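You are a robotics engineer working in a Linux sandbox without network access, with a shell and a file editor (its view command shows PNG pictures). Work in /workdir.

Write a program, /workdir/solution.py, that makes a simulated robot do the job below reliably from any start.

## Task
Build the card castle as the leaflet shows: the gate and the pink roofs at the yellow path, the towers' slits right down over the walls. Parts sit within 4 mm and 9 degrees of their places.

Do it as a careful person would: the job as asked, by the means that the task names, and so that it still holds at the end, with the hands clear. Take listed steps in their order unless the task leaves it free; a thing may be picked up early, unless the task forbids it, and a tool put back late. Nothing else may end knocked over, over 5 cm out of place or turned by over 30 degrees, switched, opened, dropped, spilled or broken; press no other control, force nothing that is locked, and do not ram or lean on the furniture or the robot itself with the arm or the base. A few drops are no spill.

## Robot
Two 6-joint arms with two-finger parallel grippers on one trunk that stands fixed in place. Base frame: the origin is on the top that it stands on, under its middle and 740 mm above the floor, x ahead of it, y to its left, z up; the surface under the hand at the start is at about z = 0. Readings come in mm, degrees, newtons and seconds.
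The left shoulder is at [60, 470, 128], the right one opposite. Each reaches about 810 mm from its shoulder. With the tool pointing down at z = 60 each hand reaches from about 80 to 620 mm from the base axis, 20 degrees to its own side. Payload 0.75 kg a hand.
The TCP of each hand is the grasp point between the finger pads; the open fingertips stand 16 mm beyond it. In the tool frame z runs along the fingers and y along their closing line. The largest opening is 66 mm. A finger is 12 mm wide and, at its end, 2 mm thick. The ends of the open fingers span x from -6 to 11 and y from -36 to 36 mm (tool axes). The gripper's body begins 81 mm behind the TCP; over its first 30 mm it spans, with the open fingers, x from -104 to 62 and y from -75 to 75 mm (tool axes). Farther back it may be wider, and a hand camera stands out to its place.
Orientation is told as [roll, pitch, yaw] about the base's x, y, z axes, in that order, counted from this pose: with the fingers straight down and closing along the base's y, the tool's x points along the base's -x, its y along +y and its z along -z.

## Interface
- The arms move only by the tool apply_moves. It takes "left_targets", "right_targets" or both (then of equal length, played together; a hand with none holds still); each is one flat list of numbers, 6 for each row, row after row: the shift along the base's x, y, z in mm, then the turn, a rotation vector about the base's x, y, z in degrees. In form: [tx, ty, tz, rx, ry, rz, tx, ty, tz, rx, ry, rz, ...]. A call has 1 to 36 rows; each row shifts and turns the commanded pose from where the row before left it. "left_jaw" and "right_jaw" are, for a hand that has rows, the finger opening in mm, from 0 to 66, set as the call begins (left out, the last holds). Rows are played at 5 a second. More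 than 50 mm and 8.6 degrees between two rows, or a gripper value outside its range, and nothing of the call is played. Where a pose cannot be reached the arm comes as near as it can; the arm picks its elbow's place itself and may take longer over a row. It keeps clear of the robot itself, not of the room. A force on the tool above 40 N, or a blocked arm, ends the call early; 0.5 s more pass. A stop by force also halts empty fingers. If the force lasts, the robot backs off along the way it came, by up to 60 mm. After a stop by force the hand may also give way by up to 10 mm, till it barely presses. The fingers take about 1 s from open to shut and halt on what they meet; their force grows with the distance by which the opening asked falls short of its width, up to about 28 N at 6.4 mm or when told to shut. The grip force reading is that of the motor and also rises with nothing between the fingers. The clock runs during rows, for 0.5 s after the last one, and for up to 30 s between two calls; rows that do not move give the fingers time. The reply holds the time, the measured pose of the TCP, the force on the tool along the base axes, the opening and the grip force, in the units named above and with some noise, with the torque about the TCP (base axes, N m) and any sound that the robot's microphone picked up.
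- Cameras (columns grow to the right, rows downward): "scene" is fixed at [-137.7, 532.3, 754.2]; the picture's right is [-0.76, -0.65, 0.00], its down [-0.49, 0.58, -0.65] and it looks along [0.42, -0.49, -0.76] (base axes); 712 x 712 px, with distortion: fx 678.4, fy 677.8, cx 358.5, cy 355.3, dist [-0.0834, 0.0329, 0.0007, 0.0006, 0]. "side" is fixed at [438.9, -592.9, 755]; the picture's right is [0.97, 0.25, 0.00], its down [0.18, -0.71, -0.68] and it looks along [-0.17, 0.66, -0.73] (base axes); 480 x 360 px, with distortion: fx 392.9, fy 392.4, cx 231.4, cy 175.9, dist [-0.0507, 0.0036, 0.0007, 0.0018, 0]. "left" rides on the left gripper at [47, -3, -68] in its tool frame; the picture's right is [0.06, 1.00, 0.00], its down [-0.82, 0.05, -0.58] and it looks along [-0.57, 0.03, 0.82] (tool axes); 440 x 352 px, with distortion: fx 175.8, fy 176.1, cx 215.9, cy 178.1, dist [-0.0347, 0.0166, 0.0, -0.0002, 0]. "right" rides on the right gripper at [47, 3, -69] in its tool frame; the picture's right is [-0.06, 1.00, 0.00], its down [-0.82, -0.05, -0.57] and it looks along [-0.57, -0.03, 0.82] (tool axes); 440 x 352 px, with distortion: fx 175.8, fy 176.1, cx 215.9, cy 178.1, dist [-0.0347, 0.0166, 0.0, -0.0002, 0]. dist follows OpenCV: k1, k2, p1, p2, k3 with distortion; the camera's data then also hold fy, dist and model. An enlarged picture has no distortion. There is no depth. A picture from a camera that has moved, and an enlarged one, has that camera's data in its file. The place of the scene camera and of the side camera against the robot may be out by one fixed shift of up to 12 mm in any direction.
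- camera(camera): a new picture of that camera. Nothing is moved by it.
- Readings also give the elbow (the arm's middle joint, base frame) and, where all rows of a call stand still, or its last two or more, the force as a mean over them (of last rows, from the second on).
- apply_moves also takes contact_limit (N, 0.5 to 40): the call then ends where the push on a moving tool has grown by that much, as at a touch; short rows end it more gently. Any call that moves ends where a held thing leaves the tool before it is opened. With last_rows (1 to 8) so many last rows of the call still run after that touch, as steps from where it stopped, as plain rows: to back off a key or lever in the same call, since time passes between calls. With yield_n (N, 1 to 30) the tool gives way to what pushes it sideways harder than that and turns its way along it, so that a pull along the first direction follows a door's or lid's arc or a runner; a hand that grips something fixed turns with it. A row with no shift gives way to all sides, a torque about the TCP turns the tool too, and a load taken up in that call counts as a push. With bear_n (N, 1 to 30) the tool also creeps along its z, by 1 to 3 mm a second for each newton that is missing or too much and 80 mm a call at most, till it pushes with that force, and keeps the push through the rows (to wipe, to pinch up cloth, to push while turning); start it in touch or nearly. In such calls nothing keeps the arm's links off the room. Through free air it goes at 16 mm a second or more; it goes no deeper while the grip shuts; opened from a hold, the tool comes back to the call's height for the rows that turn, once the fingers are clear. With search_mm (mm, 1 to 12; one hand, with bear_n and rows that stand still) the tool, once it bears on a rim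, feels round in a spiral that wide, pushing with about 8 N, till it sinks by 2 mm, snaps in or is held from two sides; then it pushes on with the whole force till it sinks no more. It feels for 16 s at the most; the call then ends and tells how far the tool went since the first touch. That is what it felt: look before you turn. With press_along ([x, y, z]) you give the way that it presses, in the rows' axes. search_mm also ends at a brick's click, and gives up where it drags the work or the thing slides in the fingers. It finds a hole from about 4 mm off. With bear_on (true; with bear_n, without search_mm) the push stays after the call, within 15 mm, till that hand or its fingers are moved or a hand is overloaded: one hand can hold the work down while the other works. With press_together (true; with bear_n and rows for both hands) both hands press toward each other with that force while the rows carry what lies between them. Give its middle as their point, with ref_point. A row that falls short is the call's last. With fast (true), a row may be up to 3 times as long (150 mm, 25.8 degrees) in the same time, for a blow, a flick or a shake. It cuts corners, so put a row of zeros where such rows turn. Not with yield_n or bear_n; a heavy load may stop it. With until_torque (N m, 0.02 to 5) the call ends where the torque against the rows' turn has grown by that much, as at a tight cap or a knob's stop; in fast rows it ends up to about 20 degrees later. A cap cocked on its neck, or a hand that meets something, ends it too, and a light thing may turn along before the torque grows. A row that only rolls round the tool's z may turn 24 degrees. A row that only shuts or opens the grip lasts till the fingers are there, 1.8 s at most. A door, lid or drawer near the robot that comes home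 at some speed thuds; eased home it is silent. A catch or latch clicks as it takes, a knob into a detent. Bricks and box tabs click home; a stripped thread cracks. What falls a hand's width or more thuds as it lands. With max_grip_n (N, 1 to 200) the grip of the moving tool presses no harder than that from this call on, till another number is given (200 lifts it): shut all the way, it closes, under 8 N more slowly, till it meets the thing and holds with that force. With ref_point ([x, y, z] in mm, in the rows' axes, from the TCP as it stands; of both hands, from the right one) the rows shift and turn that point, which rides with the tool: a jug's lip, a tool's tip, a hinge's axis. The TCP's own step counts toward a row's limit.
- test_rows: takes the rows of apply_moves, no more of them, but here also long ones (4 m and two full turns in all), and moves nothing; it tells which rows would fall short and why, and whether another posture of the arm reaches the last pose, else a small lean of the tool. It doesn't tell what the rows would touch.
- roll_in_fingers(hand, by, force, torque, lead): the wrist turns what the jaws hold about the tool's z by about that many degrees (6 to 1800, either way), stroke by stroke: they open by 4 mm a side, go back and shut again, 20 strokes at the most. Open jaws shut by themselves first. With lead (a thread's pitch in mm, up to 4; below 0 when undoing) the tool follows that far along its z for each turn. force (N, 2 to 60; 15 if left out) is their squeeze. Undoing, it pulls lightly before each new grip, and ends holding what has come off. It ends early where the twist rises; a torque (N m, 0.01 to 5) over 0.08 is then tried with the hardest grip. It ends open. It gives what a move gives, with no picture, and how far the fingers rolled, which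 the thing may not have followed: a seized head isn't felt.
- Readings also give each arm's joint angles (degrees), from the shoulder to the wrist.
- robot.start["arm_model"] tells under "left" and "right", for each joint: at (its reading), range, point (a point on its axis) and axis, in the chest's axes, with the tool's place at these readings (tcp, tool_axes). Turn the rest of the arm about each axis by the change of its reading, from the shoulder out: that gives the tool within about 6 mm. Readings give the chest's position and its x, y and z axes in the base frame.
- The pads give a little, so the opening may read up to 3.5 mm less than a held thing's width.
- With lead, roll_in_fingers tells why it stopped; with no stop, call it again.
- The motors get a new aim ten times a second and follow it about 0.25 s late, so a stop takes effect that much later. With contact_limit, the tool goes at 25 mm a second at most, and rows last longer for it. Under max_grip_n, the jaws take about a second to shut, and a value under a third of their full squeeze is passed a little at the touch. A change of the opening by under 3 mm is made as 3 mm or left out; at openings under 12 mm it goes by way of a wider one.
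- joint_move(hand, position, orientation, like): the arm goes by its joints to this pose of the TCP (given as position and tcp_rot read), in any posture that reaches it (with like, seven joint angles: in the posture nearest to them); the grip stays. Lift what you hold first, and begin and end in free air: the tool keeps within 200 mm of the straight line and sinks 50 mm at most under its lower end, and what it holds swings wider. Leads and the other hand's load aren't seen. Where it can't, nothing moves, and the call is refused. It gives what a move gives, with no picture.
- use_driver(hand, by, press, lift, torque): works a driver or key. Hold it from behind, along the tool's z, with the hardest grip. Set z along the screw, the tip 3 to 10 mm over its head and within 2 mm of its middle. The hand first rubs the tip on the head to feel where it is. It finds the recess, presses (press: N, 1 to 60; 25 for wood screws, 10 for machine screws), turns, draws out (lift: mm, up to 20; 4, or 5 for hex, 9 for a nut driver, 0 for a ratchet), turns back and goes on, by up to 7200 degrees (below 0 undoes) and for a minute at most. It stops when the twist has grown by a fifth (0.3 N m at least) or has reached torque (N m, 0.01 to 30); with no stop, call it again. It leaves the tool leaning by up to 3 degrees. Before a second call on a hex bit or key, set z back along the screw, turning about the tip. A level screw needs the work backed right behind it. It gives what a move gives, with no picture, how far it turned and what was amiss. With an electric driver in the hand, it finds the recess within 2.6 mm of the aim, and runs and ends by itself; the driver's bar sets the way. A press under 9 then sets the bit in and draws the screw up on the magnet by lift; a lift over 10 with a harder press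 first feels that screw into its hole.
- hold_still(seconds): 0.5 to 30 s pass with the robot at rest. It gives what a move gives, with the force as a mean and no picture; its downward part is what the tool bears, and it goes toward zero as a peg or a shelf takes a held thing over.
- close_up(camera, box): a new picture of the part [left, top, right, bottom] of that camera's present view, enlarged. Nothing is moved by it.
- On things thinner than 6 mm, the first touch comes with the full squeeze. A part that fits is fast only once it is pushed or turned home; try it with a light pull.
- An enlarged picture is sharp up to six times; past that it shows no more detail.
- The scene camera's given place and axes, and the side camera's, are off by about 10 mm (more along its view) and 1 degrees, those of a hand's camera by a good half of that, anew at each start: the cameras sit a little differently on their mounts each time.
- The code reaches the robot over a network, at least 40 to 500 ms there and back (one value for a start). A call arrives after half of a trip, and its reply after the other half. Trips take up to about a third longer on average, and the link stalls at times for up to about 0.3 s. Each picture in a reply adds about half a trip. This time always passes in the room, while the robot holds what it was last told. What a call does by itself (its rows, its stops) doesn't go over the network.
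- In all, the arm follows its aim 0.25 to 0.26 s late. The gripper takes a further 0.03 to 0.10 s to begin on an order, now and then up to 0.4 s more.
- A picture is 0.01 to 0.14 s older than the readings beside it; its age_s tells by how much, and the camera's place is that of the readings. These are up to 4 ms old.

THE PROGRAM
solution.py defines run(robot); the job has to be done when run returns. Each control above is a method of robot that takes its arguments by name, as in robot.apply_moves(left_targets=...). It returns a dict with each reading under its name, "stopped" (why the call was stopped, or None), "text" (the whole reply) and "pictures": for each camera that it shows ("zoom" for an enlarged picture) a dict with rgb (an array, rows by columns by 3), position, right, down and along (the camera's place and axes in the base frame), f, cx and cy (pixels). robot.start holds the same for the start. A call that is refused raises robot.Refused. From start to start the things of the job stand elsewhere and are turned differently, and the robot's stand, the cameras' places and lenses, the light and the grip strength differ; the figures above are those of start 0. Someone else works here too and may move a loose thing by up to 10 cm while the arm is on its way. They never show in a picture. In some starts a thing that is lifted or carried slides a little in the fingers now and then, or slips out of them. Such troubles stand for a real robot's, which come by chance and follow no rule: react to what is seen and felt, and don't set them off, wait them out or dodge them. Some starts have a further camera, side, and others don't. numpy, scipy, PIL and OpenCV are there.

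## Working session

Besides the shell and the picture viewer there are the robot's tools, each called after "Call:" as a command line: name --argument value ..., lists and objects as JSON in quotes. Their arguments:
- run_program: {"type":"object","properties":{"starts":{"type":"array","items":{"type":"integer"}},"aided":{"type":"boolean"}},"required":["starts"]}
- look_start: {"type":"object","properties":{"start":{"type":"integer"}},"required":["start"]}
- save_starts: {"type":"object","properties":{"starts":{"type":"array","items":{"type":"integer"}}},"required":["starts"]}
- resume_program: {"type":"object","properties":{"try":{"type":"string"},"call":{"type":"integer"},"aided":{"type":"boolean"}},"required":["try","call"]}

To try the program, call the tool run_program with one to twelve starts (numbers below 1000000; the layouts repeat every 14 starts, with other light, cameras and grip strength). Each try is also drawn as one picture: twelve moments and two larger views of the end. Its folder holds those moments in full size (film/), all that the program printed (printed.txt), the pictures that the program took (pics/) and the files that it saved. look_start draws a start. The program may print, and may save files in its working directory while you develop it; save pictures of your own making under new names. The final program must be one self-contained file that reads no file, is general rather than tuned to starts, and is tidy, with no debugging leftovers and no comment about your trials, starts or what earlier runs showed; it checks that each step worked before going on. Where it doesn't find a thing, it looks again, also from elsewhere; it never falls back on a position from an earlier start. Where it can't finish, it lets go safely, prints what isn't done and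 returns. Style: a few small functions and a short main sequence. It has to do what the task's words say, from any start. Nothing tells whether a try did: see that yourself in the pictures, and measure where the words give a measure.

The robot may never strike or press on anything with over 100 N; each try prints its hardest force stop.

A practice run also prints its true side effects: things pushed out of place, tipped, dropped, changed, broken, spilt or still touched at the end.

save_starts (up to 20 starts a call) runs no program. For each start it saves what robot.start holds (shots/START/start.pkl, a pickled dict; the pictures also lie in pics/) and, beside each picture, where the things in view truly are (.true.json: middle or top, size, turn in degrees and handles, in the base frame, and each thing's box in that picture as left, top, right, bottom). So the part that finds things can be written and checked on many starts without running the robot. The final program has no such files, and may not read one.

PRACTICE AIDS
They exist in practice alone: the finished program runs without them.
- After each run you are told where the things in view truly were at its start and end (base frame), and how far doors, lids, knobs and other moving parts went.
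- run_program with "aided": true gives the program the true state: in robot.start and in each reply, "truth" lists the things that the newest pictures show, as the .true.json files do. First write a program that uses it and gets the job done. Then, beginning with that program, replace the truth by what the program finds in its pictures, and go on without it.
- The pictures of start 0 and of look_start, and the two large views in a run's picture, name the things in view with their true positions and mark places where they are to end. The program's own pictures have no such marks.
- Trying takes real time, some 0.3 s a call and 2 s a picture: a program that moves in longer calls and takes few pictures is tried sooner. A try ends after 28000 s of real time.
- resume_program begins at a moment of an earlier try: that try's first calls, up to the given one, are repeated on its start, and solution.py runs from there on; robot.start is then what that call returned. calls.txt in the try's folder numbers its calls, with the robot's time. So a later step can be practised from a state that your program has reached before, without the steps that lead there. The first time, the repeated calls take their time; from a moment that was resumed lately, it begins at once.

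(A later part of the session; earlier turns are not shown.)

View /tmp/a.png

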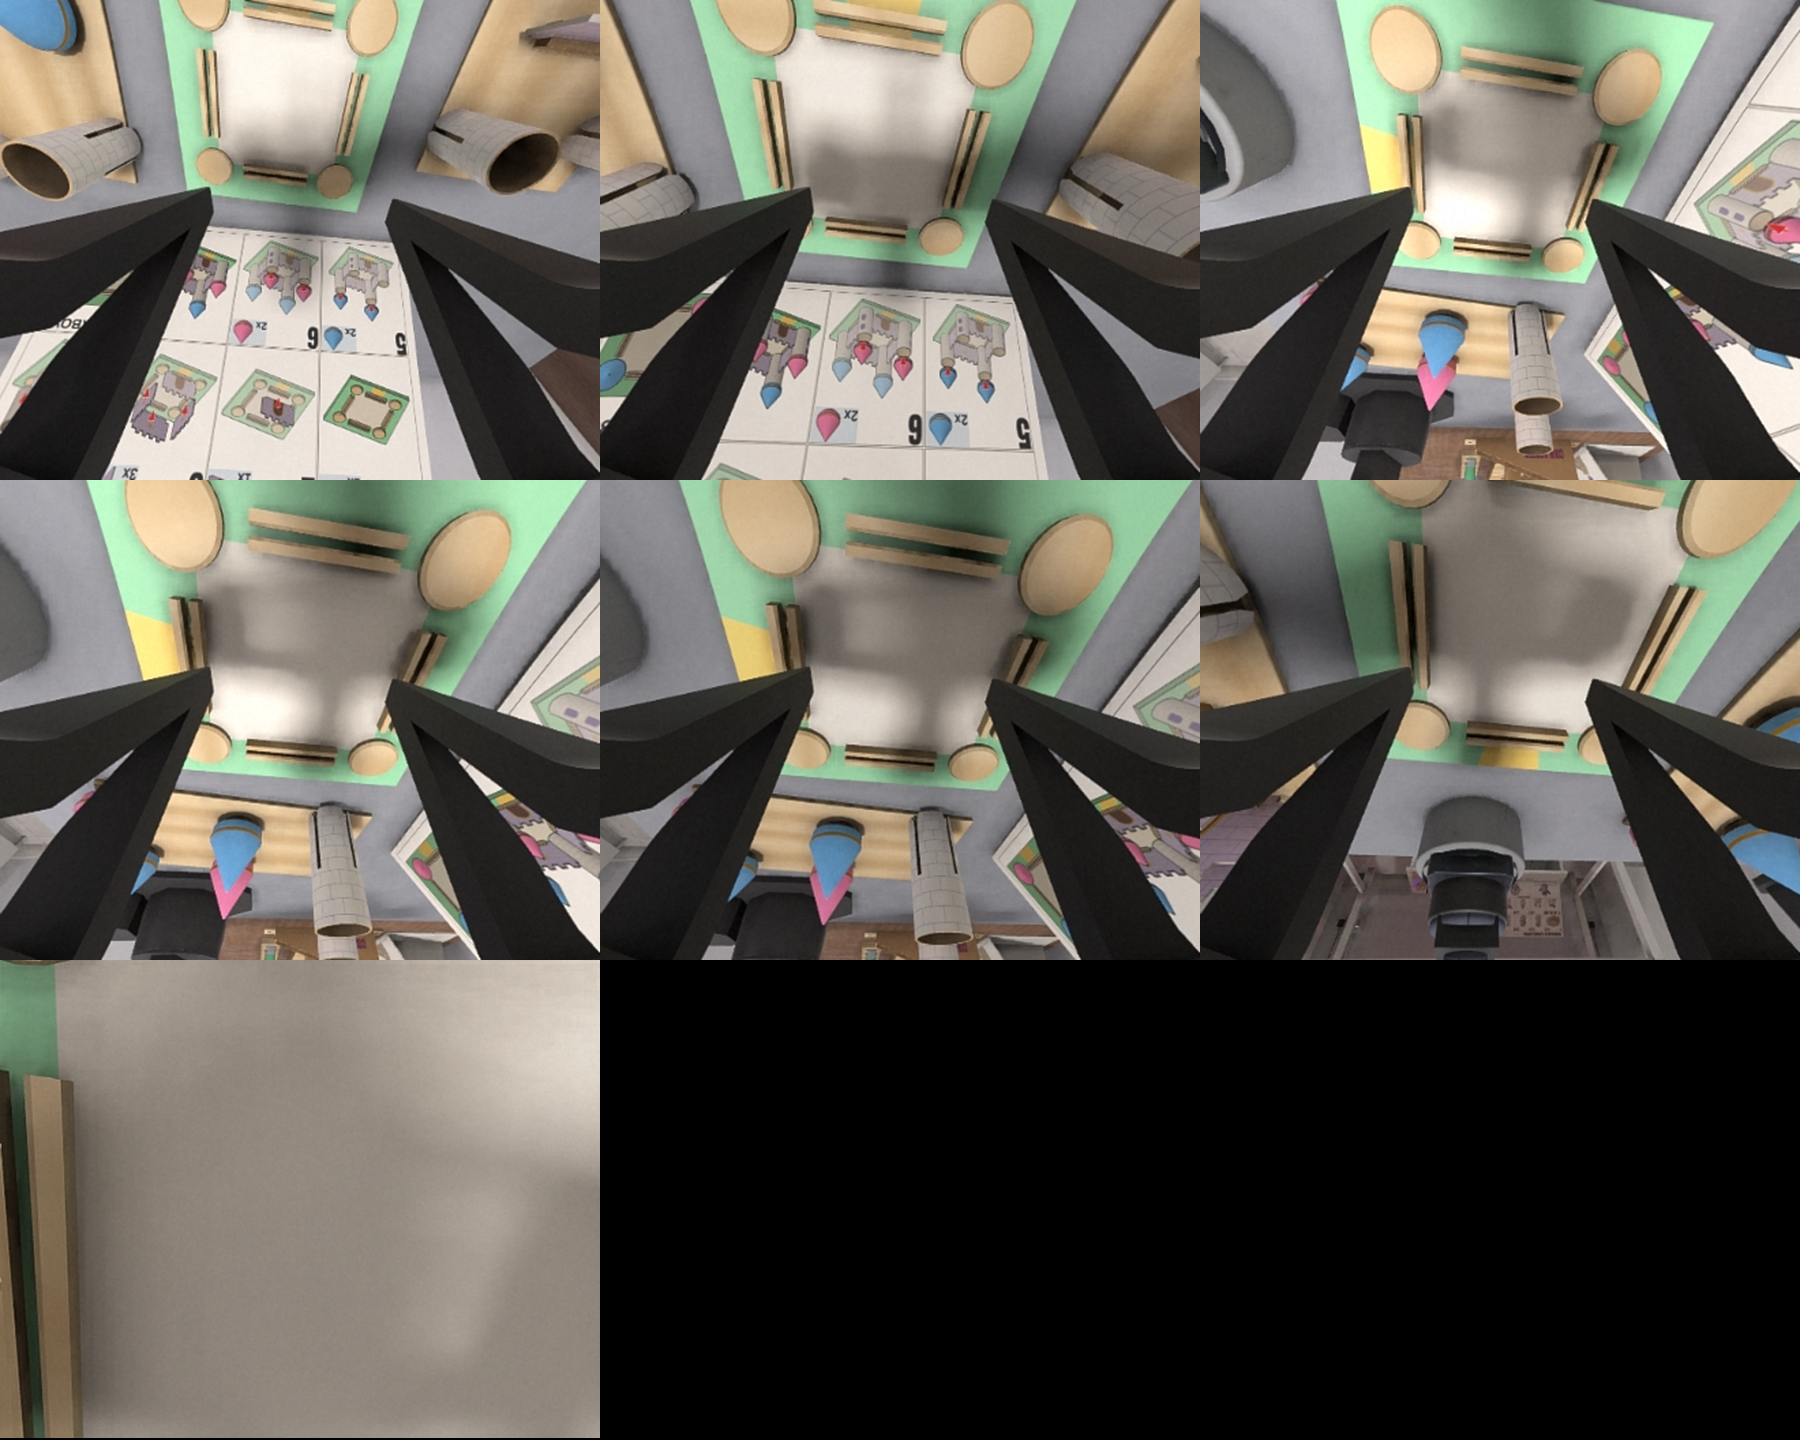

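```bash
cd /workdir; mkdir -p dev; cat > dev/kin0.py <<'E'
import numpy as np, pickle
from scipy.spatial.transform import Rotation as Ro
for s in range(14):
    st=pickle.load(open(f'shots/{s}/start.pkl','rb'))
    for h in('left','right'):
        m=st['arm_model'][h]; P=np.array(m['point']); 
        T=np.array(m['tool_axes']); tcp=np.array(m['tcp'])
        p=st['pictures'][h]
        R=Ro.from_euler('xyz',st[h+'_tcp_rot'],degrees=True).as_matrix()@np.diag([-1.,1,-1])
        C=R.T@(p['position']-st[h+'_position']); Rc=np.array([p['right'],p['down'],p['along']])@R
        print(s,h,np.round([np.linalg.norm(P[3]-P[1]),np.linalg.norm(P[5]-P[3]),np.linalg.norm(P[6]-P[5])],1),np.round(T@(tcp-P[5]),1),P[1],np.round(st[h+'_position']-tcp-st['chest position'],1),'cam',np.round(C,1),np.round(Rc.ravel(),2),p['f'],p['cx'],p['cy'],p['dist'][:2],p['rgb'].shape)
E
python3 dev/kin0.py
```

```text
0 left [305.9 300.  104.7] [1.000e-01 1.000e-01 1.997e+02] [ 60. 470.   0.] [ 0.1 -0.3 -0.2] cam [ 46.1  -2.5 -68.9] [ 0.06  1.    0.   -0.82  0.05 -0.58 -0.57  0.04  0.82] 175.8 215.9 178.1 [-0.0347  0.0166] (352, 440, 3)
0 right [305.9 299.9 104.7] [1.000e-01 1.000e-01 1.997e+02] [  60. -470.    0.] [-0.  -0.1 -0. ] cam [ 48.    2.2 -68.8] [-0.06  1.   -0.   -0.82 -0.05 -0.57 -0.57 -0.03  0.82] 175.8 215.9 178.1 [-0.0347  0.0166] (352, 440, 3)
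1 left [305.9 300.  104.7] [  0.   -0.  199.7] [ 60. 470.   0.] [ 0.2 -0.1  0.2] cam [ 46.5  -2.9 -68.7] [ 0.06  1.    0.   -0.82  0.05 -0.57 -0.57  0.03  0.82] 175.8 215.9 178.1 [-0.0347  0.0166] (352, 440, 3)
1 right [305.9 300.  104.7] [ 1.000e-01 -0.000e+00  1.997e+02] [  60. -470.    0.] [ 0.2 -0.1  0.3] cam [ 47.5   2.8 -68.5] [-0.06  1.   -0.   -0.82 -0.05 -0.57 -0.57 -0.03  0.82] 175.8 215.9 178.1 [-0.0347  0.0166] (352, 440, 3)
2 left [305.9 300.  104.8] [1.000e-01 0.000e+00 1.998e+02] [ 60. 470.   0.] [ 0.1  0.  -0.1] cam [ 46.2  -2.7 -68.9] [ 0.06  1.    0.   -0.82  0.05 -0.57 -0.57  0.03  0.82] 175.8 215.9 178.1 [-0.0347  0.0166] (352, 440, 3)
2 right [305.8 300.  104.7] [ 1.000e-01 -0.000e+00  1.997e+02] [  60. -470.    0.] [ 0.1  0.  -0.2] cam [ 47.9   2.4 -69. ] [-0.06  1.    0.   -0.82 -0.05 -0.58 -0.57 -0.04  0.82] 175.8 215.9 178.1 [-0.0347  0.0166] (352, 440, 3)
3 left [305.9 300.  104.8] [  0.2   0.  199.8] [ 60. 470.   0.] [-0.   0.3  0.4] cam [ 46.8  -3.3 -68.6] [ 0.06  1.    0.   -0.82  0.05 -0.57 -0.57  0.03  0.82] 175.8 215.9 178.1 [-0.0347  0.0166] (352, 440, 3)
3 right [305.9 300.  104.7] [ 1.000e-01 -0.000e+00  1.997e+02] [  60. -470.    0.] [0.1 0.3 0.1] cam [ 47.4   3.  -68.6] [-0.06  1.    0.   -0.82 -0.05 -0.57 -0.57 -0.04  0.82] 175.8 215.9 178.1 [-0.0347  0.0166] (352, 440, 3)
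4 left [305.9 300.  104.8] [1.000e-01 0.000e+00 1.997e+02] [ 60. 470.   0.] [ 0.   0.  -0.3] cam [ 47.9  -2.9 -68.6] [ 0.06  1.    0.   -0.82  0.05 -0.57 -0.57  0.03  0.82] 175.8 215.9 178.1 [-0.0347  0.0166] (352, 440, 3)
4 right [305.9 300.  104.7] [  0.2   0.  199.7] [  60. -470.    0.] [-0.  -0.1 -0.2] cam [ 46.5   3.3 -68.5] [-0.06  1.   -0.   -0.82 -0.05 -0.58 -0.57 -0.03  0.82] 175.8 215.9 178.1 [-0.0347  0.0166] (352, 440, 3)
5 left [305.9 299.9 104.7] [  0.   -0.  199.7] [ 60. 470.   0.] [-0.3  0.   0.1] cam [ 46.3  -2.8 -68.9] [ 0.06  1.   -0.   -0.82  0.05 -0.57 -0.57  0.03  0.82] 175.8 215.9 178.1 [-0.0347  0.0166] (352, 440, 3)
5 right [305.9 300.1 104.8] [1.000e-01 0.000e+00 1.998e+02] [  60. -470.    0.] [ 0.3 -0.2 -0. ] cam [ 47.6   3.2 -68.7] [-0.06  1.    0.   -0.82 -0.05 -0.57 -0.57 -0.03  0.82] 175.8 215.9 178.1 [-0.0347  0.0166] (352, 440, 3)
6 left [305.9 300.  104.8] [ 0.000e+00 -1.000e-01  1.998e+02] [ 60. 470.   0.] [ 0.2 -0.   0.1] cam [ 47.2  -2.  -68.5] [ 0.06  1.   -0.   -0.82  0.05 -0.57 -0.57  0.03  0.82] 175.8 215.9 178.1 [-0.0347  0.0166] (352, 440, 3)
6 right [305.9 300.  104.8] [ 1.000e-01 -0.000e+00  1.998e+02] [  60. -470.    0.] [ 0.   0.  -0.3] cam [ 48.3   2.3 -68.3] [-0.06  1.    0.   -0.82 -0.05 -0.57 -0.57 -0.03  0.82] 175.8 215.9 178.1 [-0.0347  0.0166] (352, 440, 3)
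7 left [305.9 300.  104.7] [ 1.000e-01 -1.000e-01  1.997e+02] [ 60. 470.   0.] [0. 0. 0.] cam [ 47.5  -2.5 -68.8] [ 0.06  1.    0.   -0.82  0.05 -0.58 -0.57  0.03  0.82] 175.8 215.9 178.1 [-0.0347  0.0166] (352, 440, 3)
7 right [305.9 299.9 104.8] [0.000e+00 1.000e-01 1.998e+02] [  60. -470.    0.] [ 0.   0.1 -0.1] cam [ 46.4   2.9 -68.8] [-0.06  1.   -0.   -0.82 -0.05 -0.58 -0.57 -0.03  0.82] 175.8 215.9 178.1 [-0.0347  0.0166] (352, 440, 3)
8 left [305.9 300.  104.7] [  0.    0.  199.7] [ 60. 470.   0.] [-0.4  0.1  0. ] cam [ 46.7  -3.6 -68.9] [ 0.06  1.   -0.   -0.82  0.05 -0.58 -0.57  0.03  0.82] 175.8 215.9 178.1 [-0.0347  0.0166] (352, 440, 3)
8 right [305.9 300.  104.7] [1.000e-01 0.000e+00 1.997e+02] [  60. -470.    0.] [0.1 0.2 0.2] cam [ 47.5   3.5 -68.4] [-0.06  1.    0.   -0.82 -0.05 -0.58 -0.57 -0.03  0.82] 175.8 215.9 178.1 [-0.0347  0.0166] (352, 440, 3)
9 left [305.9 300.  104.7] [ 1.000e-01 -0.000e+00  1.997e+02] [ 60. 470.   0.] [-0.  -0.2 -0.1] cam [ 47.2  -1.8 -68.8] [ 0.06  1.    0.   -0.82  0.05 -0.58 -0.57  0.03  0.82] 175.8 215.9 178.1 [-0.0347  0.0166] (352, 440, 3)
9 right [305.9 300.  104.7] [1.000e-01 0.000e+00 1.997e+02] [  60. -470.    0.] [ 0.2  0.  -0.1] cam [ 46.5   2.4 -68.8] [-0.06  1.    0.   -0.82 -0.05 -0.58 -0.57 -0.04  0.82] 175.8 215.9 178.1 [-0.0347  0.0166] (352, 440, 3)
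10 left [305.9 299.9 104.8] [ 1.000e-01 -1.000e-01  1.998e+02] [ 60. 470.   0.] [ 0.2  0.3 -0.1] cam [ 46.4  -2.8 -68.6] [ 0.06  1.   -0.   -0.82  0.05 -0.57 -0.57  0.03  0.82] 175.8 215.9 178.1 [-0.0347  0.0166] (352, 440, 3)
10 right [305.8 300.  104.7] [1.000e-01 0.000e+00 1.997e+02] [  60. -470.    0.] [ 0.3  0.3 -0.4] cam [ 47.7   2.4 -68.9] [-0.06  1.   -0.   -0.82 -0.05 -0.57 -0.57 -0.03  0.82] 175.8 215.9 178.1 [-0.0347  0.0166] (352, 440, 3)
11 left [305.9 300.  104.8] [1.000e-01 0.000e+00 1.998e+02] [ 60. 470.   0.] [0.  0.1 0.1] cam [ 47.9  -3.4 -68.8] [ 0.06  1.   -0.   -0.82  0.05 -0.58 -0.57  0.03  0.82] 175.8 215.9 178.1 [-0.0347  0.0166] (352, 440, 3)
11 right [305.9 300.  104.8] [1.000e-01 1.000e-01 1.998e+02] [  60. -470.    0.] [0.3 0.2 0.2] cam [ 45.1   3.3 -66.7] [-0.06  1.   -0.   -0.82 -0.05 -0.58 -0.57 -0.04  0.82] 175.8 215.9 178.1 [-0.0347  0.0166] (352, 440, 3)
12 left [305.9 300.  104.7] [1.000e-01 0.000e+00 1.997e+02] [ 60. 470.   0.] [-0.3  0.1  0.2] cam [ 46.1  -2.3 -68.7] [ 0.06  1.    0.   -0.82  0.05 -0.58 -0.57  0.03  0.82] 175.8 215.9 178.1 [-0.0347  0.0166] (352, 440, 3)
12 right [305.9 300.  104.8] [ 1.000e-01 -0.000e+00  1.998e+02] [  60. -470.    0.] [-0.2  0.1  0.2] cam [ 47.9   2.2 -68.6] [-0.06  1.    0.   -0.82 -0.05 -0.58 -0.57 -0.04  0.82] 175.8 215.9 178.1 [-0.0347  0.0166] (352, 440, 3)
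13 left [305.9 300.  104.7] [ 1.000e-01 -0.000e+00  1.997e+02] [ 60. 470.   0.] [0.1 0.  0. ] cam [ 46.4  -3.1 -68.6] [ 0.06  1.    0.   -0.82  0.05 -0.57 -0.57  0.03  0.82] 175.8 215.9 178.1 [-0.0347  0.0166] (352, 440, 3)
13 right [305.9 300.  104.7] [ 1.000e-01 -0.000e+00  1.997e+02] [  60. -470.    0.] [ 0.  -0.2 -0.1] cam [ 47.7   3.3 -68.7] [-0.06  1.   -0.   -0.82 -0.05 -0.57 -0.57 -0.03  0.82] 175.8 215.9 178.1 [-0.0347  0.0166] (352, 440, 3)
```

```bash
cd /workdir; cat > solution.py <<'E'
import numpy as np, pickle, time, os
from scipy.spatial.transform import Rotation as Ro
R0=np.diag([-1.,1,-1])
E=lambda *a: Ro.from_euler('xyz',a,degrees=True).as_matrix()
def pose(r,h): return np.array(r[h+'_position']), Ro.from_euler('xyz',r[h+'_tcp_rot'],degrees=True).as_matrix()
def run(robot):
    log=[]
    r=robot.start
    truth=r['truth']
    base=[t for t in truth if t['name']=='castle base'][0]['centre']
    cmd={h:pose(r,h) for h in('left','right')}
    def go(h,p,R,**kw):
        nonlocal r
        cp,cR=cmd[h]
        d=np.array(p)-cp; w=Ro.from_matrix(R@cR.T).as_rotvec(degrees=True)
        n=int(max(1,np.ceil(np.linalg.norm(d)/40),np.ceil(np.linalg.norm(w)/8)))
        r=robot.apply_moves(**{h+'_targets':list(np.r_[d,w]/n)*n+[0]*6},**kw)
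        cmd[h]=np.array(p,float),R
        m,mR=pose(r,h)
        print(h,'go',np.round(p,1),'err',np.round(m-p,1),np.round(Ro.from_matrix(mR@R.T).as_rotvec(degrees=True),1),r['time'],r['stopped'],r[h+'_joint angles'], r['text'][:0])
        if np.linalg.norm(m-p)>20: print(r['text'])
    def snap(h,tag,box=None):
        q=robot.camera(camera=h) if box is None else robot.close_up(camera=h,box=box)
        log.append(dict(hand=h,tag=tag,read={k:v for k,v in r.items() if k not in('pictures','truth')},cmd=cmd[h],pic=dict(list(q['pictures'].values())[0])))
    rng=np.random.default_rng(int(base[0]))
    for h,s in(('left',1),('right',-1)):
        go(h,[250,s*330,300],E(0,0,0))
        for p,e in [([260,s*330,290],(0,0,0)),([140,s*310,290],(0,0,0)),([140,s*310,290],(0,0,-45*s)),([140,s*310,290],(0,0,-90*s)),([240,s*310,290],(0,0,-90*s)),([240,s*200,280],(0,0,-90*s)),([140,s*200,280],(0,0,-90*s)),([160,s*140,250],(0,0,-90*s)),([240,s*140,250],(0,0,-90*s))]:
            go(h,p,E(*e)); snap(h,'survey')
        for yaw in (-90,-135,-180,-215,-170,-110,-60,-20,20,60,30,-30):
            R=E(*rng.uniform(-10,10,2),0)@E(0,0,yaw*s)
            z=rng.uniform(150,210)
            p=np.array([min(max(base[0],175),195),base[1]+s*20,z])+np.r_[rng.uniform(-15,15,2),0]+R@[25,0,0]
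            p[0]=max(p[0],170)
            go(h,p,R); snap(h,'base')
        go(h,[200,s*200,280],E(0,0,0))
        go(h,[300,s*470,300],E(0,0,0))
    pickle.dump(dict(log=log,truth=truth),open('log.pkl','wb'))
E
```

```text
(no output)
```

Call:
run_program --starts '[3,0,6]' --aided true

```text
start 3: the program ran to its end; ended at 99 s after 90 calls; force stops 0; side effects: none; picture: runs/004_start3/film.png
truly, at the start (base frame, mm): castle base middle [201.0, -26.0, 10.0], turned -92.0 degrees; gate wall middle [44.0, 218.0, 38.0], turned -93.0 degrees; slit tower middle [201.0, 281.0, 54.0], turned -106.0 degrees; pink tower roof middle [36.0, -179.0, 39.0], turned -73.0 degrees; castle wall middle [89.0, 216.0, 38.0], turned -93.0 degrees; slit tower middle [209.0, 144.0, 54.0], turned 170.0 degrees; pink tower roof middle [142.0, -301.0, 39.0], turned 83.0 degrees; castle wall middle [134.0, 214.0, 38.0], turned -93.0 degrees; slit tower middle [248.0, -195.0, 54.0], turned 52.0 degrees; blue tower roof middle [26.0, -288.0, 39.0], turned -60.0 degrees; castle wall middle [-1.0, 220.0, 38.0], turned -93.0 degrees; slit tower middle [273.0, -325.0, 54.0], turned 22.0 degrees; blue tower roof middle [152.0, -215.0, 39.0], turned 83.0 degrees; tower board middle [147.0, -258.0, 3.0], turned -97.0 degrees; coin chute middle [330.0, -695.0, 46.0], turned -180.0 degrees; castle leaflet middle [443.0, -65.0, 133.0], turned -90.0 degrees
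truly, at the end (base frame, mm): castle base middle [201.0, -26.0, 10.0], turned -92.0 degrees; gate wall middle [44.0, 218.0, 38.0], turned -93.0 degrees; slit tower middle [201.0, 281.0, 54.0], turned -106.0 degrees; pink tower roof middle [36.0, -179.0, 39.0], turned -73.0 degrees; castle wall middle [89.0, 216.0, 38.0], turned -93.0 degrees; slit tower middle [209.0, 144.0, 54.0], turned 170.0 degrees; pink tower roof middle [142.0, -301.0, 39.0], turned 83.0 degrees; castle wall middle [134.0, 214.0, 38.0], turned -93.0 degrees; slit tower middle [248.0, -195.0, 54.0], turned 52.0 degrees; blue tower roof middle [26.0, -288.0, 39.0], turned -60.0 degrees; castle wall middle [-1.0, 220.0, 38.0], turned -93.0 degrees; slit tower middle [273.0, -325.0, 54.0], turned 22.0 degrees; blue tower roof middle [152.0, -215.0, 39.0], turned 83.0 degrees; coin chute middle [330.0, -695.0, 46.0], turned -180.0 degrees; tower board middle [147.0, -258.0, 3.0], turned -97.0 degrees; wall board middle [114.0, 215.0, 10.0], turned -93.0 degrees
ght go [ 140 -310  290] err [ 1.   0.2 -0.9] [-0.2 -0.2 -0.2] 55.7 None [63.6, -32.4, 0.0, 107.8, -0.3, 104.8, 18.7] 
right go [ 140 -310  290] err [ 0.4 -0.5 -0.7] [-0.2  0.3 -0.3] 58.0 None [63.0, -32.4, 0.0, 107.8, 0.2, 105.0, -26.6] 
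right go [ 240 -310  290] err [-0.6 -2.2 -1.1] [-0.1  0.7 -0. ] 59.8 None [41.0, -21.2, 0.0, 99.8, 0.4, 102.0, -49.0] 
right go [ 240 -200  280] err [-2.7 -2.3 -3.3] [-0.2  0.6  0.1] 61.5 None [56.2, -6.3, 0.0, 87.9, 0.4, 98.9, -33.8] 
right go [ 140 -200  280] err [-0.3 -0.2 -2.8] [-0.3  0.4  0.2] 63.2 None [73.3, -13.8, 0.0, 95.5, 0.3, 98.7, -16.8] 
right go [ 160 -140  250] err [-2.9 -5.8 -4.3] [-0.5  0.5 -0. ] 64.8 None [73.1, -3.5, 0.0, 90.8, 0.3, 93.4, -16.9] 
right go [ 240 -140  250] err [-0.3 -3.4 -4.5] [-0.1  0.4 -0.1] 66.6 None [61.0, 2.9, 0.0, 83.2, 0.3, 94.3, -28.9] 
right go [181.1 -25.1 173.1] err [ 2.6 -4.2 -2.1] [-0.6  0.4  0.1] 68.5 None [70.3, 22.2, 0.0, 70.7, 9.2, 90.5, -19.9] 
right go [170.  -29.8 161.9] err [ 2.2 -0.2 -2.2] [-0.5  1.5 -3.5] 70.6 None [76.7, 22.8, 0.0, 71.5, -2.3, 90.4, -54.8] 
right go [183.8 -58.4 156.2] err [ 1.4 -0.6 -9.4] [-2.6  1.9 -2.8] 73.0 None [72.6, 13.4, 0.0, 88.1, 1.1, 76.2, -105.0] 
right go [170.  -49.  189.1] err [-0.2 -3.8 -3.2] [-2.5  0.9 -2.6] 75.1 None [71.5, 13.4, 0.0, 80.9, 8.2, 84.6, -141.1] 
right go [170.  -35.3 171.6] err [ 0.9 -3.5 -1.4] [-0.6  2.5  1.6] 77.2 None [76.8, 17.8, 0.0, 77.1, -2.6, 85.7, -94.7] 
right go [176.  -20.6 193.8] err [ 2.1 -1.  -8.3] [0.4 1.  1.5] 79.9 None [71.0, 19.1, 0.0, 72.8, 9.9, 85.8, -40.7] 
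right go [198.7 -31.4 187.1] err [ 0.2 -3.7 -0.8] [ 1.1 -0.8  1.5] 82.5 None [72.4, 21.1, 0.0, 69.0, -0.3, 91.9, 10.9] 
right go [231.5 -50.6 171. ] err [ 0.5 -2.3  1.6] [ 0.3 -1.7  1.7] 84.8 None [70.3, 21.2, 0.0, 71.7, -6.1, 90.9, 48.8] 
right go [210.8 -57.7 178.1] err [ 2.7 -1.6 -6.6] [-2.6 -1.4  1.5] 87.1 None [72.0, 19.0, 0.0, 75.3, -5.5, 90.1, 90.7] 
right go [199.5 -74.  154. ] err [ 1.1 -1.6 -6.3] [-3.6 -0.7  2.1] 89.4 None [67.4, 17.9, 0.0, 81.8, 6.3, 87.9, 124.8] 
right go [213.6 -45.9 163.9] err [ 2.1 -1.7 -6.3] [-3.3 -1.3  0.6] 91.5 None [74.0, 15.3, 0.0, 83.9, -9.9, 76.2, 104.7] 
right go [215.3 -45.6 183.4] err [-1.  -3.4 -4.4] [-0.6 -1.4  1.3] 94.2 None [73.0, 14.7, 0.0, 80.3, -7.0, 80.7, 42.3] 
right go [ 200 -200  280] err [2.  3.3 1. ] [-1.2 -1.9  1.7] 96.3 None [64.0, -8.9, 0.0, 89.9, -2.2, 99.2, 62.0] 
right go [ 300 -470  300] err [ 0.6 -2.3  0.6] [-0.4 -1.3  1.4] 98.8 None [-0.3, -21.6, 0.0, 97.8, -0.4, 102.5, -1.7]

start 0: the program ran to its end; ended at 87 s after 90 calls; force stops 1, the hardest at 45 N; side effects: none; picture: runs/004_start0/film.png
truly, at the start (base frame, mm): castle base middle [216.0, -49.0, 10.0], turned -91.0 degrees; gate wall middle [305.0, -262.0, 38.0], turned 91.0 degrees; slit tower middle [125.0, -329.0, 54.0], turned -120.0 degrees; pink tower roof middle [331.0, 156.0, 39.0], turned -110.0 degrees; castle wall middle [260.0, -262.0, 38.0], turned 91.0 degrees; slit tower middle [158.0, -217.0, 54.0], turned 116.0 degrees; pink tower roof middle [207.0, 243.0, 39.0], turned -67.0 degrees; castle wall middle [215.0, -263.0, 38.0], turned 91.0 degrees; slit tower middle [10.0, 195.0, 22.0], turned -78.0 degrees; blue tower roof middle [353.0, 271.0, 39.0], turned -75.0 degrees; castle wall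 middle [350.0, -261.0, 38.0], turned 91.0 degrees; slit tower middle [107.0, 293.0, 54.0], turned 130.0 degrees; blue tower roof middle [202.0, 112.0, 36.0], turned -134.0 degrees; tower board middle [219.0, 214.0, 3.0], turned 92.0 degrees; wall board middle [235.0, -263.0, 10.0], turned 91.0 degrees
truly, at the end (base frame, mm): castle base middle [216.0, -49.0, 10.0], turned -91.0 degrees; gate wall middle [305.0, -262.0, 38.0], turned 91.0 degrees; slit tower middle [125.0, -329.0, 54.0], turned -120.0 degrees; pink tower roof middle [331.0, 156.0, 39.0], turned -110.0 degrees; castle wall middle [260.0, -262.0, 38.0], turned 91.0 degrees; slit tower middle [158.0, -217.0, 54.0], turned 116.0 degrees; pink tower roof middle [207.0, 243.0, 39.0], turned -67.0 degrees; castle wall middle [215.0, -263.0, 38.0], turned 91.0 degrees; slit tower middle [10.0, 195.0, 22.0], turned -78.0 degrees; blue tower roof middle [353.0, 271.0, 39.0], turned -75.0 degrees; castle wall middle [350.0, -261.0, 38.0], turned 91.0 degrees; slit tower middle [107.0, 293.0, 54.0], turned 130.0 degrees; blue tower roof middle [202.0, 112.0, 36.0], turned -134.0 degrees; wall board middle [235.0, -263.0, 10.0], turned 91.0 degrees; green coin tube middle [142.0, 752.0, 35.0], turned -90.0 degrees; purple coin tube middle [142.0, 806.0, 35.0], turned -90.0 degrees
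ft_tcp_rot: [1.1, -14.9, -115.3]
left_force: [-1.4, 0.1, 0.0]
left_moment: [0.03, 0.0, -0.01]
left_gripper_width: 65.9
left_grip_force: 0.1
left_joint angles: [-22.6, 0.3, 0.0, 75.1, 11.8, 114.5, -133.8]
left_elbow: [117.1, 493.8, 428.2]
right_position: [253.8, -85.4, 165.1]
right_tcp_rot: [0.0, -11.8, 31.5]
right_force: [2.3, 5.2, 0.8]
right_moment: [-0.13, 0.0, 0.0]
right_gripper_width: 65.9
right_grip_force: 0.1
right_joint angles: [66.4, 8.2, 0.0, 92.5, -7.1, 69.7, 36.7]
right_elbow: [100.9, -377.0, 416.0]
right joints allow a turn about the tool's z of: [130.0, -210.0]
chest position: [0.1, 0.1, 128.0]
chest axes: [[1.0, 0.0, 0.0], [0.0, 1.0, 0.0], [0.0, 0.0, 1.0]]
stops so far: 1, the hardest at 45 N
right go [ 200 -200  280] err [ 43.  -30.6  -4. ] [-3.   0.8  1.6] 84.8 None [53.4, -8.6, 0.0, 90.5, -1.3, 100.9, 51.5] 
time: 84.8
left_position: [366.2, 556.8, 310.5]
left_tcp_rot: [1.1, -14.9, -115.3]
left_force: [-0.3, -0.7, 0.3]
left_moment: [0.0, -0.01, 0.03]
left_gripper_width: 65.9
left_grip_force: 0.1
left_joint angles: [-22.6, 0.3, 0.0, 75.0, 11.8, 114.5, -133.8]
left_elbow: [117.1, 493.8, 428.2]
right_position: [243.0, -230.6, 276.0]
right_tcp_rot: [-3.0, 0.8, 1.6]
right_force: [0.2, 1.5, -1.5]
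right_moment: [0.07, -0.1, -0.01]
right_gripper_width: 65.9
right_grip_force: 0.0
right_joint angles: [53.4, -8.6, 0.0, 90.5, -1.3, 100.9, 51.5]
right_elbow: [68.0, -459.0, 434.1]
right joints allow a turn about the tool's z of: [120.0, -220.0]
chest position: [0.1, 0.1, 128.0]
chest axes: [[1.0, 0.0, 0.0], [0.0, 1.0, 0.0], [0.0, 0.0, 1.0]]
stops so far: 1, the hardest at 45 N
right go [ 300 -470  300] err [ 40.7 -31.1   2.4] [-1.5  0.6  1.1] 87.2 None [-5.2, -12.8, 0.0, 89.6, -1.6, 103.6, -6.8] 
time: 87.2
left_position: [366.2, 556.8, 310.5]
left_tcp_rot: [1.1, -14.9, -115.3]
left_force: [-0.2, 0.0, -0.2]
left_moment: [-0.04, 0.02, 0.0]
left_gripper_width: 65.9
left_grip_force: 0.1
left_joint angles: [-22.6, 0.3, 0.0, 75.0, 11.8, 114.6, -133.8]
left_elbow: [117.1, 493.8, 428.2]
right_position: [340.7, -501.1, 302.4]
right_tcp_rot: [-1.5, 0.6, 1.1]
right_force: [-4.6, 0.0, -3.0]
right_moment: [0.03, -0.06, 0.0]
right_gripper_width: 65.9
right_grip_force: 0.1
right_joint angles: [-5.2, -12.8, 0.0, 89.6, -1.6, 103.6, -6.8]
right_elbow: [52.0, -468.9, 434.0]
right joints allow a turn about the tool's z of: [180.0, -160.0]
chest position: [0.1, 0.1, 128.0]
chest axes: [[1.0, 0.0, 0.0], [0.0, 1.0, 0.0], [0.0, 0.0, 1.0]]
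stops so far: 1, the hardest at 45 N

start 6: the program ran to its end; ended at 106 s after 90 calls; force stops 0; side effects: none; picture: runs/004_start6/film.png
truly, at the start (base frame, mm): castle base middle [166.0, 26.0, 10.0], turned -90.0 degrees; gate wall middle [74.0, 264.0, 38.0], turned -90.0 degrees; slit tower middle [217.0, 312.0, 54.0], turned 156.0 degrees; pink tower roof middle [20.0, -148.0, 39.0], turned -84.0 degrees; castle wall middle [119.0, 264.0, 38.0], turned -90.0 degrees; slit tower middle [209.0, 192.0, 54.0], turned -135.0 degrees; pink tower roof middle [140.0, -248.0, 39.0], turned 82.0 degrees; castle wall middle [164.0, 264.0, 38.0], turned -90.0 degrees; slit tower middle [258.0, -146.0, 54.0], turned 157.0 degrees; blue tower roof middle [16.0, -285.0, 36.0], turned 112.0 degrees; castle wall middle [29.0, 265.0, 38.0], turned -90.0 degrees; slit tower middle [256.0, -259.0, 54.0], turned -142.0 degrees; blue tower roof middle [153.0, -163.0, 39.0], turned 82.0 degrees; tower board middle [147.0, -205.0, 3.0], turned -98.0 degrees; coin chute middle [330.0, -645.0, 46.0], turned 180.0 degrees; wall board middle [144.0, 264.0, 10.0], turned -90.0 degrees
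truly, at the end (base frame, mm): castle base middle [166.0, 26.0, 10.0], turned -90.0 degrees; gate wall middle [74.0, 264.0, 38.0], turned -90.0 degrees; slit tower middle [217.0, 312.0, 54.0], turned 156.0 degrees; pink tower roof middle [20.0, -148.0, 39.0], turned -84.0 degrees; castle wall middle [119.0, 264.0, 38.0], turned -90.0 degrees; slit tower middle [209.0, 192.0, 54.0], turned -135.0 degrees; pink tower roof middle [140.0, -248.0, 39.0], turned 82.0 degrees; castle wall middle [164.0, 264.0, 38.0], turned -90.0 degrees; slit tower middle [258.0, -146.0, 54.0], turned 157.0 degrees; blue tower roof middle [16.0, -285.0, 36.0], turned 112.0 degrees; castle wall middle [29.0, 265.0, 38.0], turned -90.0 degrees; slit tower middle [256.0, -259.0, 54.0], turned -142.0 degrees; blue tower roof middle [153.0, -163.0, 39.0], turned 82.0 degrees; coin chute middle [330.0, -645.0, 46.0], turned 180.0 degrees; green coin tube middle [208.0, -752.0, 35.0], turned 90.0 degrees; purple coin tube middle [208.0, -806.0, 35.0], turned 90.0 degrees
-4.8  90.2] 100.6 None [75.2, 16.6, 0.0, 84.9, -5.6, 74.1, -44.9] 
time: 100.6
left_position: [310.2, 486.5, 311.2]
left_tcp_rot: [-1.3, -1.0, 0.1]
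left_force: [0.3, 0.4, 0.1]
left_moment: [0.01, 0.0, 0.01]
left_gripper_width: 65.9
left_grip_force: 0.0
left_joint angles: [-4.9, -19.0, 0.0, 93.6, 1.4, 104.6, -4.5]
left_elbow: [19.0, 466.1, 430.8]
right_position: [193.4, -37.4, 140.1]
right_tcp_rot: [-7.0, 0.8, 121.4]
right_force: [2.9, 7.4, 0.7]
right_moment: [-0.07, 0.1, -0.05]
right_gripper_width: 65.9
right_grip_force: 0.0
right_joint angles: [75.2, 16.6, 0.0, 84.9, -5.6, 74.1, -44.9]
right_elbow: [96.0, -331.9, 398.0]
right joints allow a turn about the tool's z of: [220.0, -130.0]
chest position: [0.0, -0.1, 128.0]
chest axes: [[1.0, 0.0, 0.0], [0.0, 1.0, 0.0], [0.0, 0.0, 1.0]]
right go [ 200 -200  280] err [ -4.1 -53.8 -14. ] [ 0.6  1.  91.6] 103.3 None [57.3, -18.7, 0.0, 102.2, 0.7, 97.4, -34.3] 
time: 103.3
left_position: [310.3, 486.5, 311.2]
left_tcp_rot: [-1.3, -1.0, 0.1]
left_force: [0.2, -0.2, -0.7]
left_moment: [0.0, -0.05, 0.01]
left_gripper_width: 65.9
left_grip_force: 0.0
left_joint angles: [-4.9, -19.0, 0.0, 93.6, 1.4, 104.6, -4.5]
left_elbow: [19.0, 466.1, 430.8]
right_position: [195.9, -253.8, 266.0]
right_tcp_rot: [1.0, 0.2, 91.6]
right_force: [1.9, 3.1, 1.5]
right_moment: [0.09, -0.09, -0.01]
right_gripper_width: 65.9
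right_grip_force: 0.2
right_joint angles: [57.3, -18.7, 0.0, 102.2, 0.7, 97.4, -34.3]
right_elbow: [37.9, -504.0, 431.1]
right joints allow a turn about the tool's z of: [210.0, -140.0]
chest position: [0.0, -0.1, 128.0]
chest axes: [[1.0, 0.0, 0.0], [0.0, 1.0, 0.0], [0.0, 0.0, 1.0]]
right go [ 300 -470  300] err [ -7.3 -55.3 -14.1] [ 1.9  0.7 91.3] 105.9 None [-13.6, -20.6, 0.0, 99.9, 0.3, 102.4, -104.9] 
time: 105.9
left_position: [310.3, 486.5, 311.2]
left_tcp_rot: [-1.3, -1.0, 0.1]
left_force: [0.1, 0.5, 0.3]
left_moment: [0.01, 0.02, 0.02]
left_gripper_width: 65.9
left_grip_force: 0.0
left_joint angles: [-4.9, -19.0, 0.0, 93.6, 1.4, 104.6, -4.5]
left_elbow: [19.0, 466.1, 430.8]
right_position: [292.7, -525.3, 285.9]
right_tcp_rot: [1.6, -0.8, 91.3]
right_force: [-3.4, 0.7, -2.3]
right_moment: [0.02, 0.05, 0.0]
right_gripper_width: 65.9
right_grip_force: 0.1
right_joint angles: [-13.6, -20.6, 0.0, 99.9, 0.3, 102.4, -104.9]
right_elbow: [11.9, -458.2, 429.9]
right joints allow a turn about the tool's z of: [280.0, -70.0]
chest position: [0.0, -0.1, 128.0]
chest axes: [[1.0, 0.0, 0.0], [0.0, 1.0, 0.0], [0.0, 0.0, 1.0]]
```

```bash
cd /workdir; ls runs; cat runs/004*/printed.txt | cut -c1-200 | head -70
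```

```text
002_start1
003_start3
004_start0
004_start3
004_start6
left go [250 330 300] err [-0.2 -0.4 -0.1] [ 0.3  0.3 -0. ] 1.4 None [36.5, -21.4, 0.0, 97.8, 0.0, 104.1, 36.5] 
left go [260 330 290] err [-2.9 -0.1  3.2] [-0.1 -0.3  0.1] 2.4 None [35.5, -21.1, 0.0, 98.8, -0.1, 102.0, 35.5] 
left go [140 310 290] err [ 0.7 -3.2  1.5] [ 0.  -0.4  0.1] 4.1 None [64.0, -31.9, 0.0, 107.0, -0.3, 104.8, 64.0] 
left go [140 310 290] err [-0.8 -1.4  1.3] [-0.2 -0.2  0.2] 6.2 None [63.9, -32.5, 0.0, 107.4, -0.1, 104.8, 19.1] 
left go [140 310 290] err [-0.8 -0.3  1.7] [-0.5  0.4  0.3] 8.3 None [63.0, -32.6, 0.0, 107.4, 0.6, 105.0, -26.6] 
left go [240 310 290] err [-3.9  1.9 -1.5] [-0.   0.9  0.2] 9.9 None [41.4, -21.6, 0.0, 100.2, 0.6, 102.1, -48.3] 
left go [240 200 280] err [-3.1  3.4 -3.1] [0.2 0.9 0.1] 11.4 None [56.1, -6.5, 0.0, 88.1, 0.6, 99.1, -33.8] 
left go [140 200 280] err [ 2.2 -1.2 -3.2] [0.4 0.6 0.1] 12.8 None [72.8, -13.4, 0.0, 95.2, 0.4, 98.8, -17.0] 
left go [160 140 250] err [-1.8  2.8 -2.8] [0.4 0.6 0.2] 14.2 None [73.0, -3.0, 0.0, 89.9, 0.4, 93.7, -16.8] 
left go [240 140 250] err [-0.5  3.1 -4.3] [-0.   0.5  0.4] 15.5 None [61.0, 2.8, 0.0, 83.2, 0.4, 94.2, -28.6] 
left go [197.6 -48.6 167.5] err [71.1 94.1 49.3] [-3.  -4.3 13.1] 17.3 stopped in row 6 (left hand): the force on the tool passed its limit at 45 N (the readings are from after the stop) (hand on the 
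time: 17.3
left_position: [268.7, 45.5, 216.8]
left_tcp_rot: [-0.7, 4.9, -77.1]
left_force: [2.6, -4.3, 1.8]
left_moment: [0.07, -0.01, -0.01]
left_gripper_width: 65.9
left_grip_force: 0.1
left_joint angles: [64.0, 28.4, 0.0, 51.6, -0.5, 105.0, -13.2]
left_elbow: [145.1, 295.1, 364.2]
left hand out of reach, approached as far as the arm can: row 5 (row 5: the arm would meet the other arm; short by 23.0 mm and 1.0 degrees)
right_position: [335.6, -41.9, 204.1]
right_tcp_rot: [-3.7, 0.9, 1.3]
right_force: [3.9, 6.2, 2.9]
right_moment: [0.06, 0.0, 0.07]
right_gripper_width: 65.9
right_grip_force: 0.0
right_joint angles: [57.7, 37.8, 0.0, 37.7, -1.3, 108.0, 56.0]
right_elbow: [183.0, -275.0, 328.0]
left joints allow a turn about the tool's z of: [160.0, 0.0]
the right wrist leant on something, up to 13 N
chest position: [0.1, 0.1, 128.0]
chest axes: [[1.0, 0.0, 0.0], [0.0, 1.0, 0.0], [0.0, 0.0, 1.0]]
stops so far: 1, the hardest at 45 N
stopped in row 6 (left hand): the force on the tool passed its limit at 45 N (the readings are from after the stop) (hand on the other arm); the commanded pose is now the measured one
left go [170.  -58.4 175.3] err [119.  121.7  49.9] [-2.7 -2.6 30.7] 19.4 None [60.9, 28.2, 0.0, 50.4, -0.7, 107.6, -43.5] 
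time: 19.4
left_position: [289.0, 63.3, 225.2]
left_tcp_rot: [-3.8, 4.9, -104.4]
left_force: [3.9, 22.3, -4.7]
left_moment: [-1.78, 0.51, 1.83]
left_gripper_width: 65.9
left_grip_force: 0.0
left_joint angles: [60.9, 28.2, 0.0, 50.4, -0.7, 107.6, -43.5]
left_elbow: [153.9, 300.0, 364.0]
right_position: [347.6, -54.4, 210.3]
right_tcp_rot: [-4.1, 1.0, 0.1]
right_force: [-2.8, -14.4, 3.1]
right_moment: [2.1, -0.54, 0.18]
right_gripper_width: 65.9
right_grip_force: 0.0
right_joint angles: [55.9, 37.5, 0.0, 37.0, -1.5, 109.5, 55.3]
right_elbow: [189.0, -280.1, 330.1]
left joints allow a turn about the tool's z of: [120.0, -50.0]
chest position: [0.1, 0.1, 128.0]
chest axes: [[1.0, 0.0, 0.0], [0.0, 1.0, 0.0], [0.0, 0.0, 1.0]]
stops so far: 1, the hardest at 45 N
left go [173.4 -16.1 190. ] err [70.8 93.1 48.2] [-1.4  6.8 13.1] 21.6 None [61.9, 13.6, 0.0, 70.5, 6.5, 94.0, -104.3] 
time: 21.6
left_position: [244.2, 77.0, 238.2]
left_tcp_rot: [3.5, -5.8, -166.9]
left_force: [3.2, -6.8, 3.8]
left_moment: [0.12, 0.04, -0.01]
left_gripper_width: 65.9
left_grip_force: 0.1
left_joint angles: [61.9, 13.6, 0.0, 70.5, 6.5, 94.0, -104.3]
left_elbow: [120.1, 357.1, 406.0]
right_position: [332.0, -42.0, 213.0]
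right_tcp_rot: [-3.1, 0.6, 1.3]
right_force: [-1.3, -2.4, 0.4]
```

```bash
cd /workdir; cat > dev/rect.py <<'E'
import numpy as np, cv2, json, pickle
from PIL import Image
from scipy.optimize import least_squares
from scipy.spatial.transform import Rotation as Ro
im=np.array(Image.open('runs/002_start1/z_base.png'))
f,cx,cy=2766.5,436.0,221.0
K=np.array([[f,0,cx],[0,f,cy],[0,0,1]])
# local frame: path at -y.
px=np.array([[303,130],[23,382],[425,582],[680,287]],float)
P=np.array([[-100,100,12],[-100,-100,12],[100,-100,12],[100,100,12]],float)
ok,rv,tv=cv2.solvePnP(P,px,K,None,flags=cv2.SOLVEPNP_IPPE)
R=cv2.Rodrigues(rv)[0]; print(cv2.projectPoints(P,rv,tv,K,None)[0][:,0], cv2.projectPoints(np.array([[100,-100,0.],[-100,-100,0]]),rv,tv,K,None)[0][:,0])
def back(u,v,z):
    d=R.T@np.array([(u-cx)/f,(v-cy)/f,1]); o=-R.T@tv[:,0]
    return np.round(o+d*(z-o[2])/d[2],1)
outs=[]
for z in (12,20):
    g=np.mgrid[105:-105:-0.25,-105:105:0.25]
    Q=np.stack([g[1],g[0],np.full_like(g[0],z)],-1).reshape(-1,3)
    uv=cv2.projectPoints(Q,rv,tv,K,None)[0].reshape(840,840,2).astype(np.float32)
    o=cv2.remap(im,uv,None,cv2.INTER_CUBIC)
    for k in range(-100,101,10):
        c=int((k+105)*4); o[::4,c]=(0,0,255) if k%50 else (255,0,0); o[c,::4]=(0,0,255) if k%50 else (255,0,0)
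    outs.append(o)
Image.fromarray(np.hstack(outs)).save('/tmp/a.png')
E
python3 dev/rect.py
```

```text
[[302.50772563 129.11625656]
 [ 23.40866056 383.1073591 ]
 [424.35099592 580.72040486]
 [680.7131102  288.02208552]] [[424.60600917 601.45539646]
 [ 26.36408505 403.68290804]]
```

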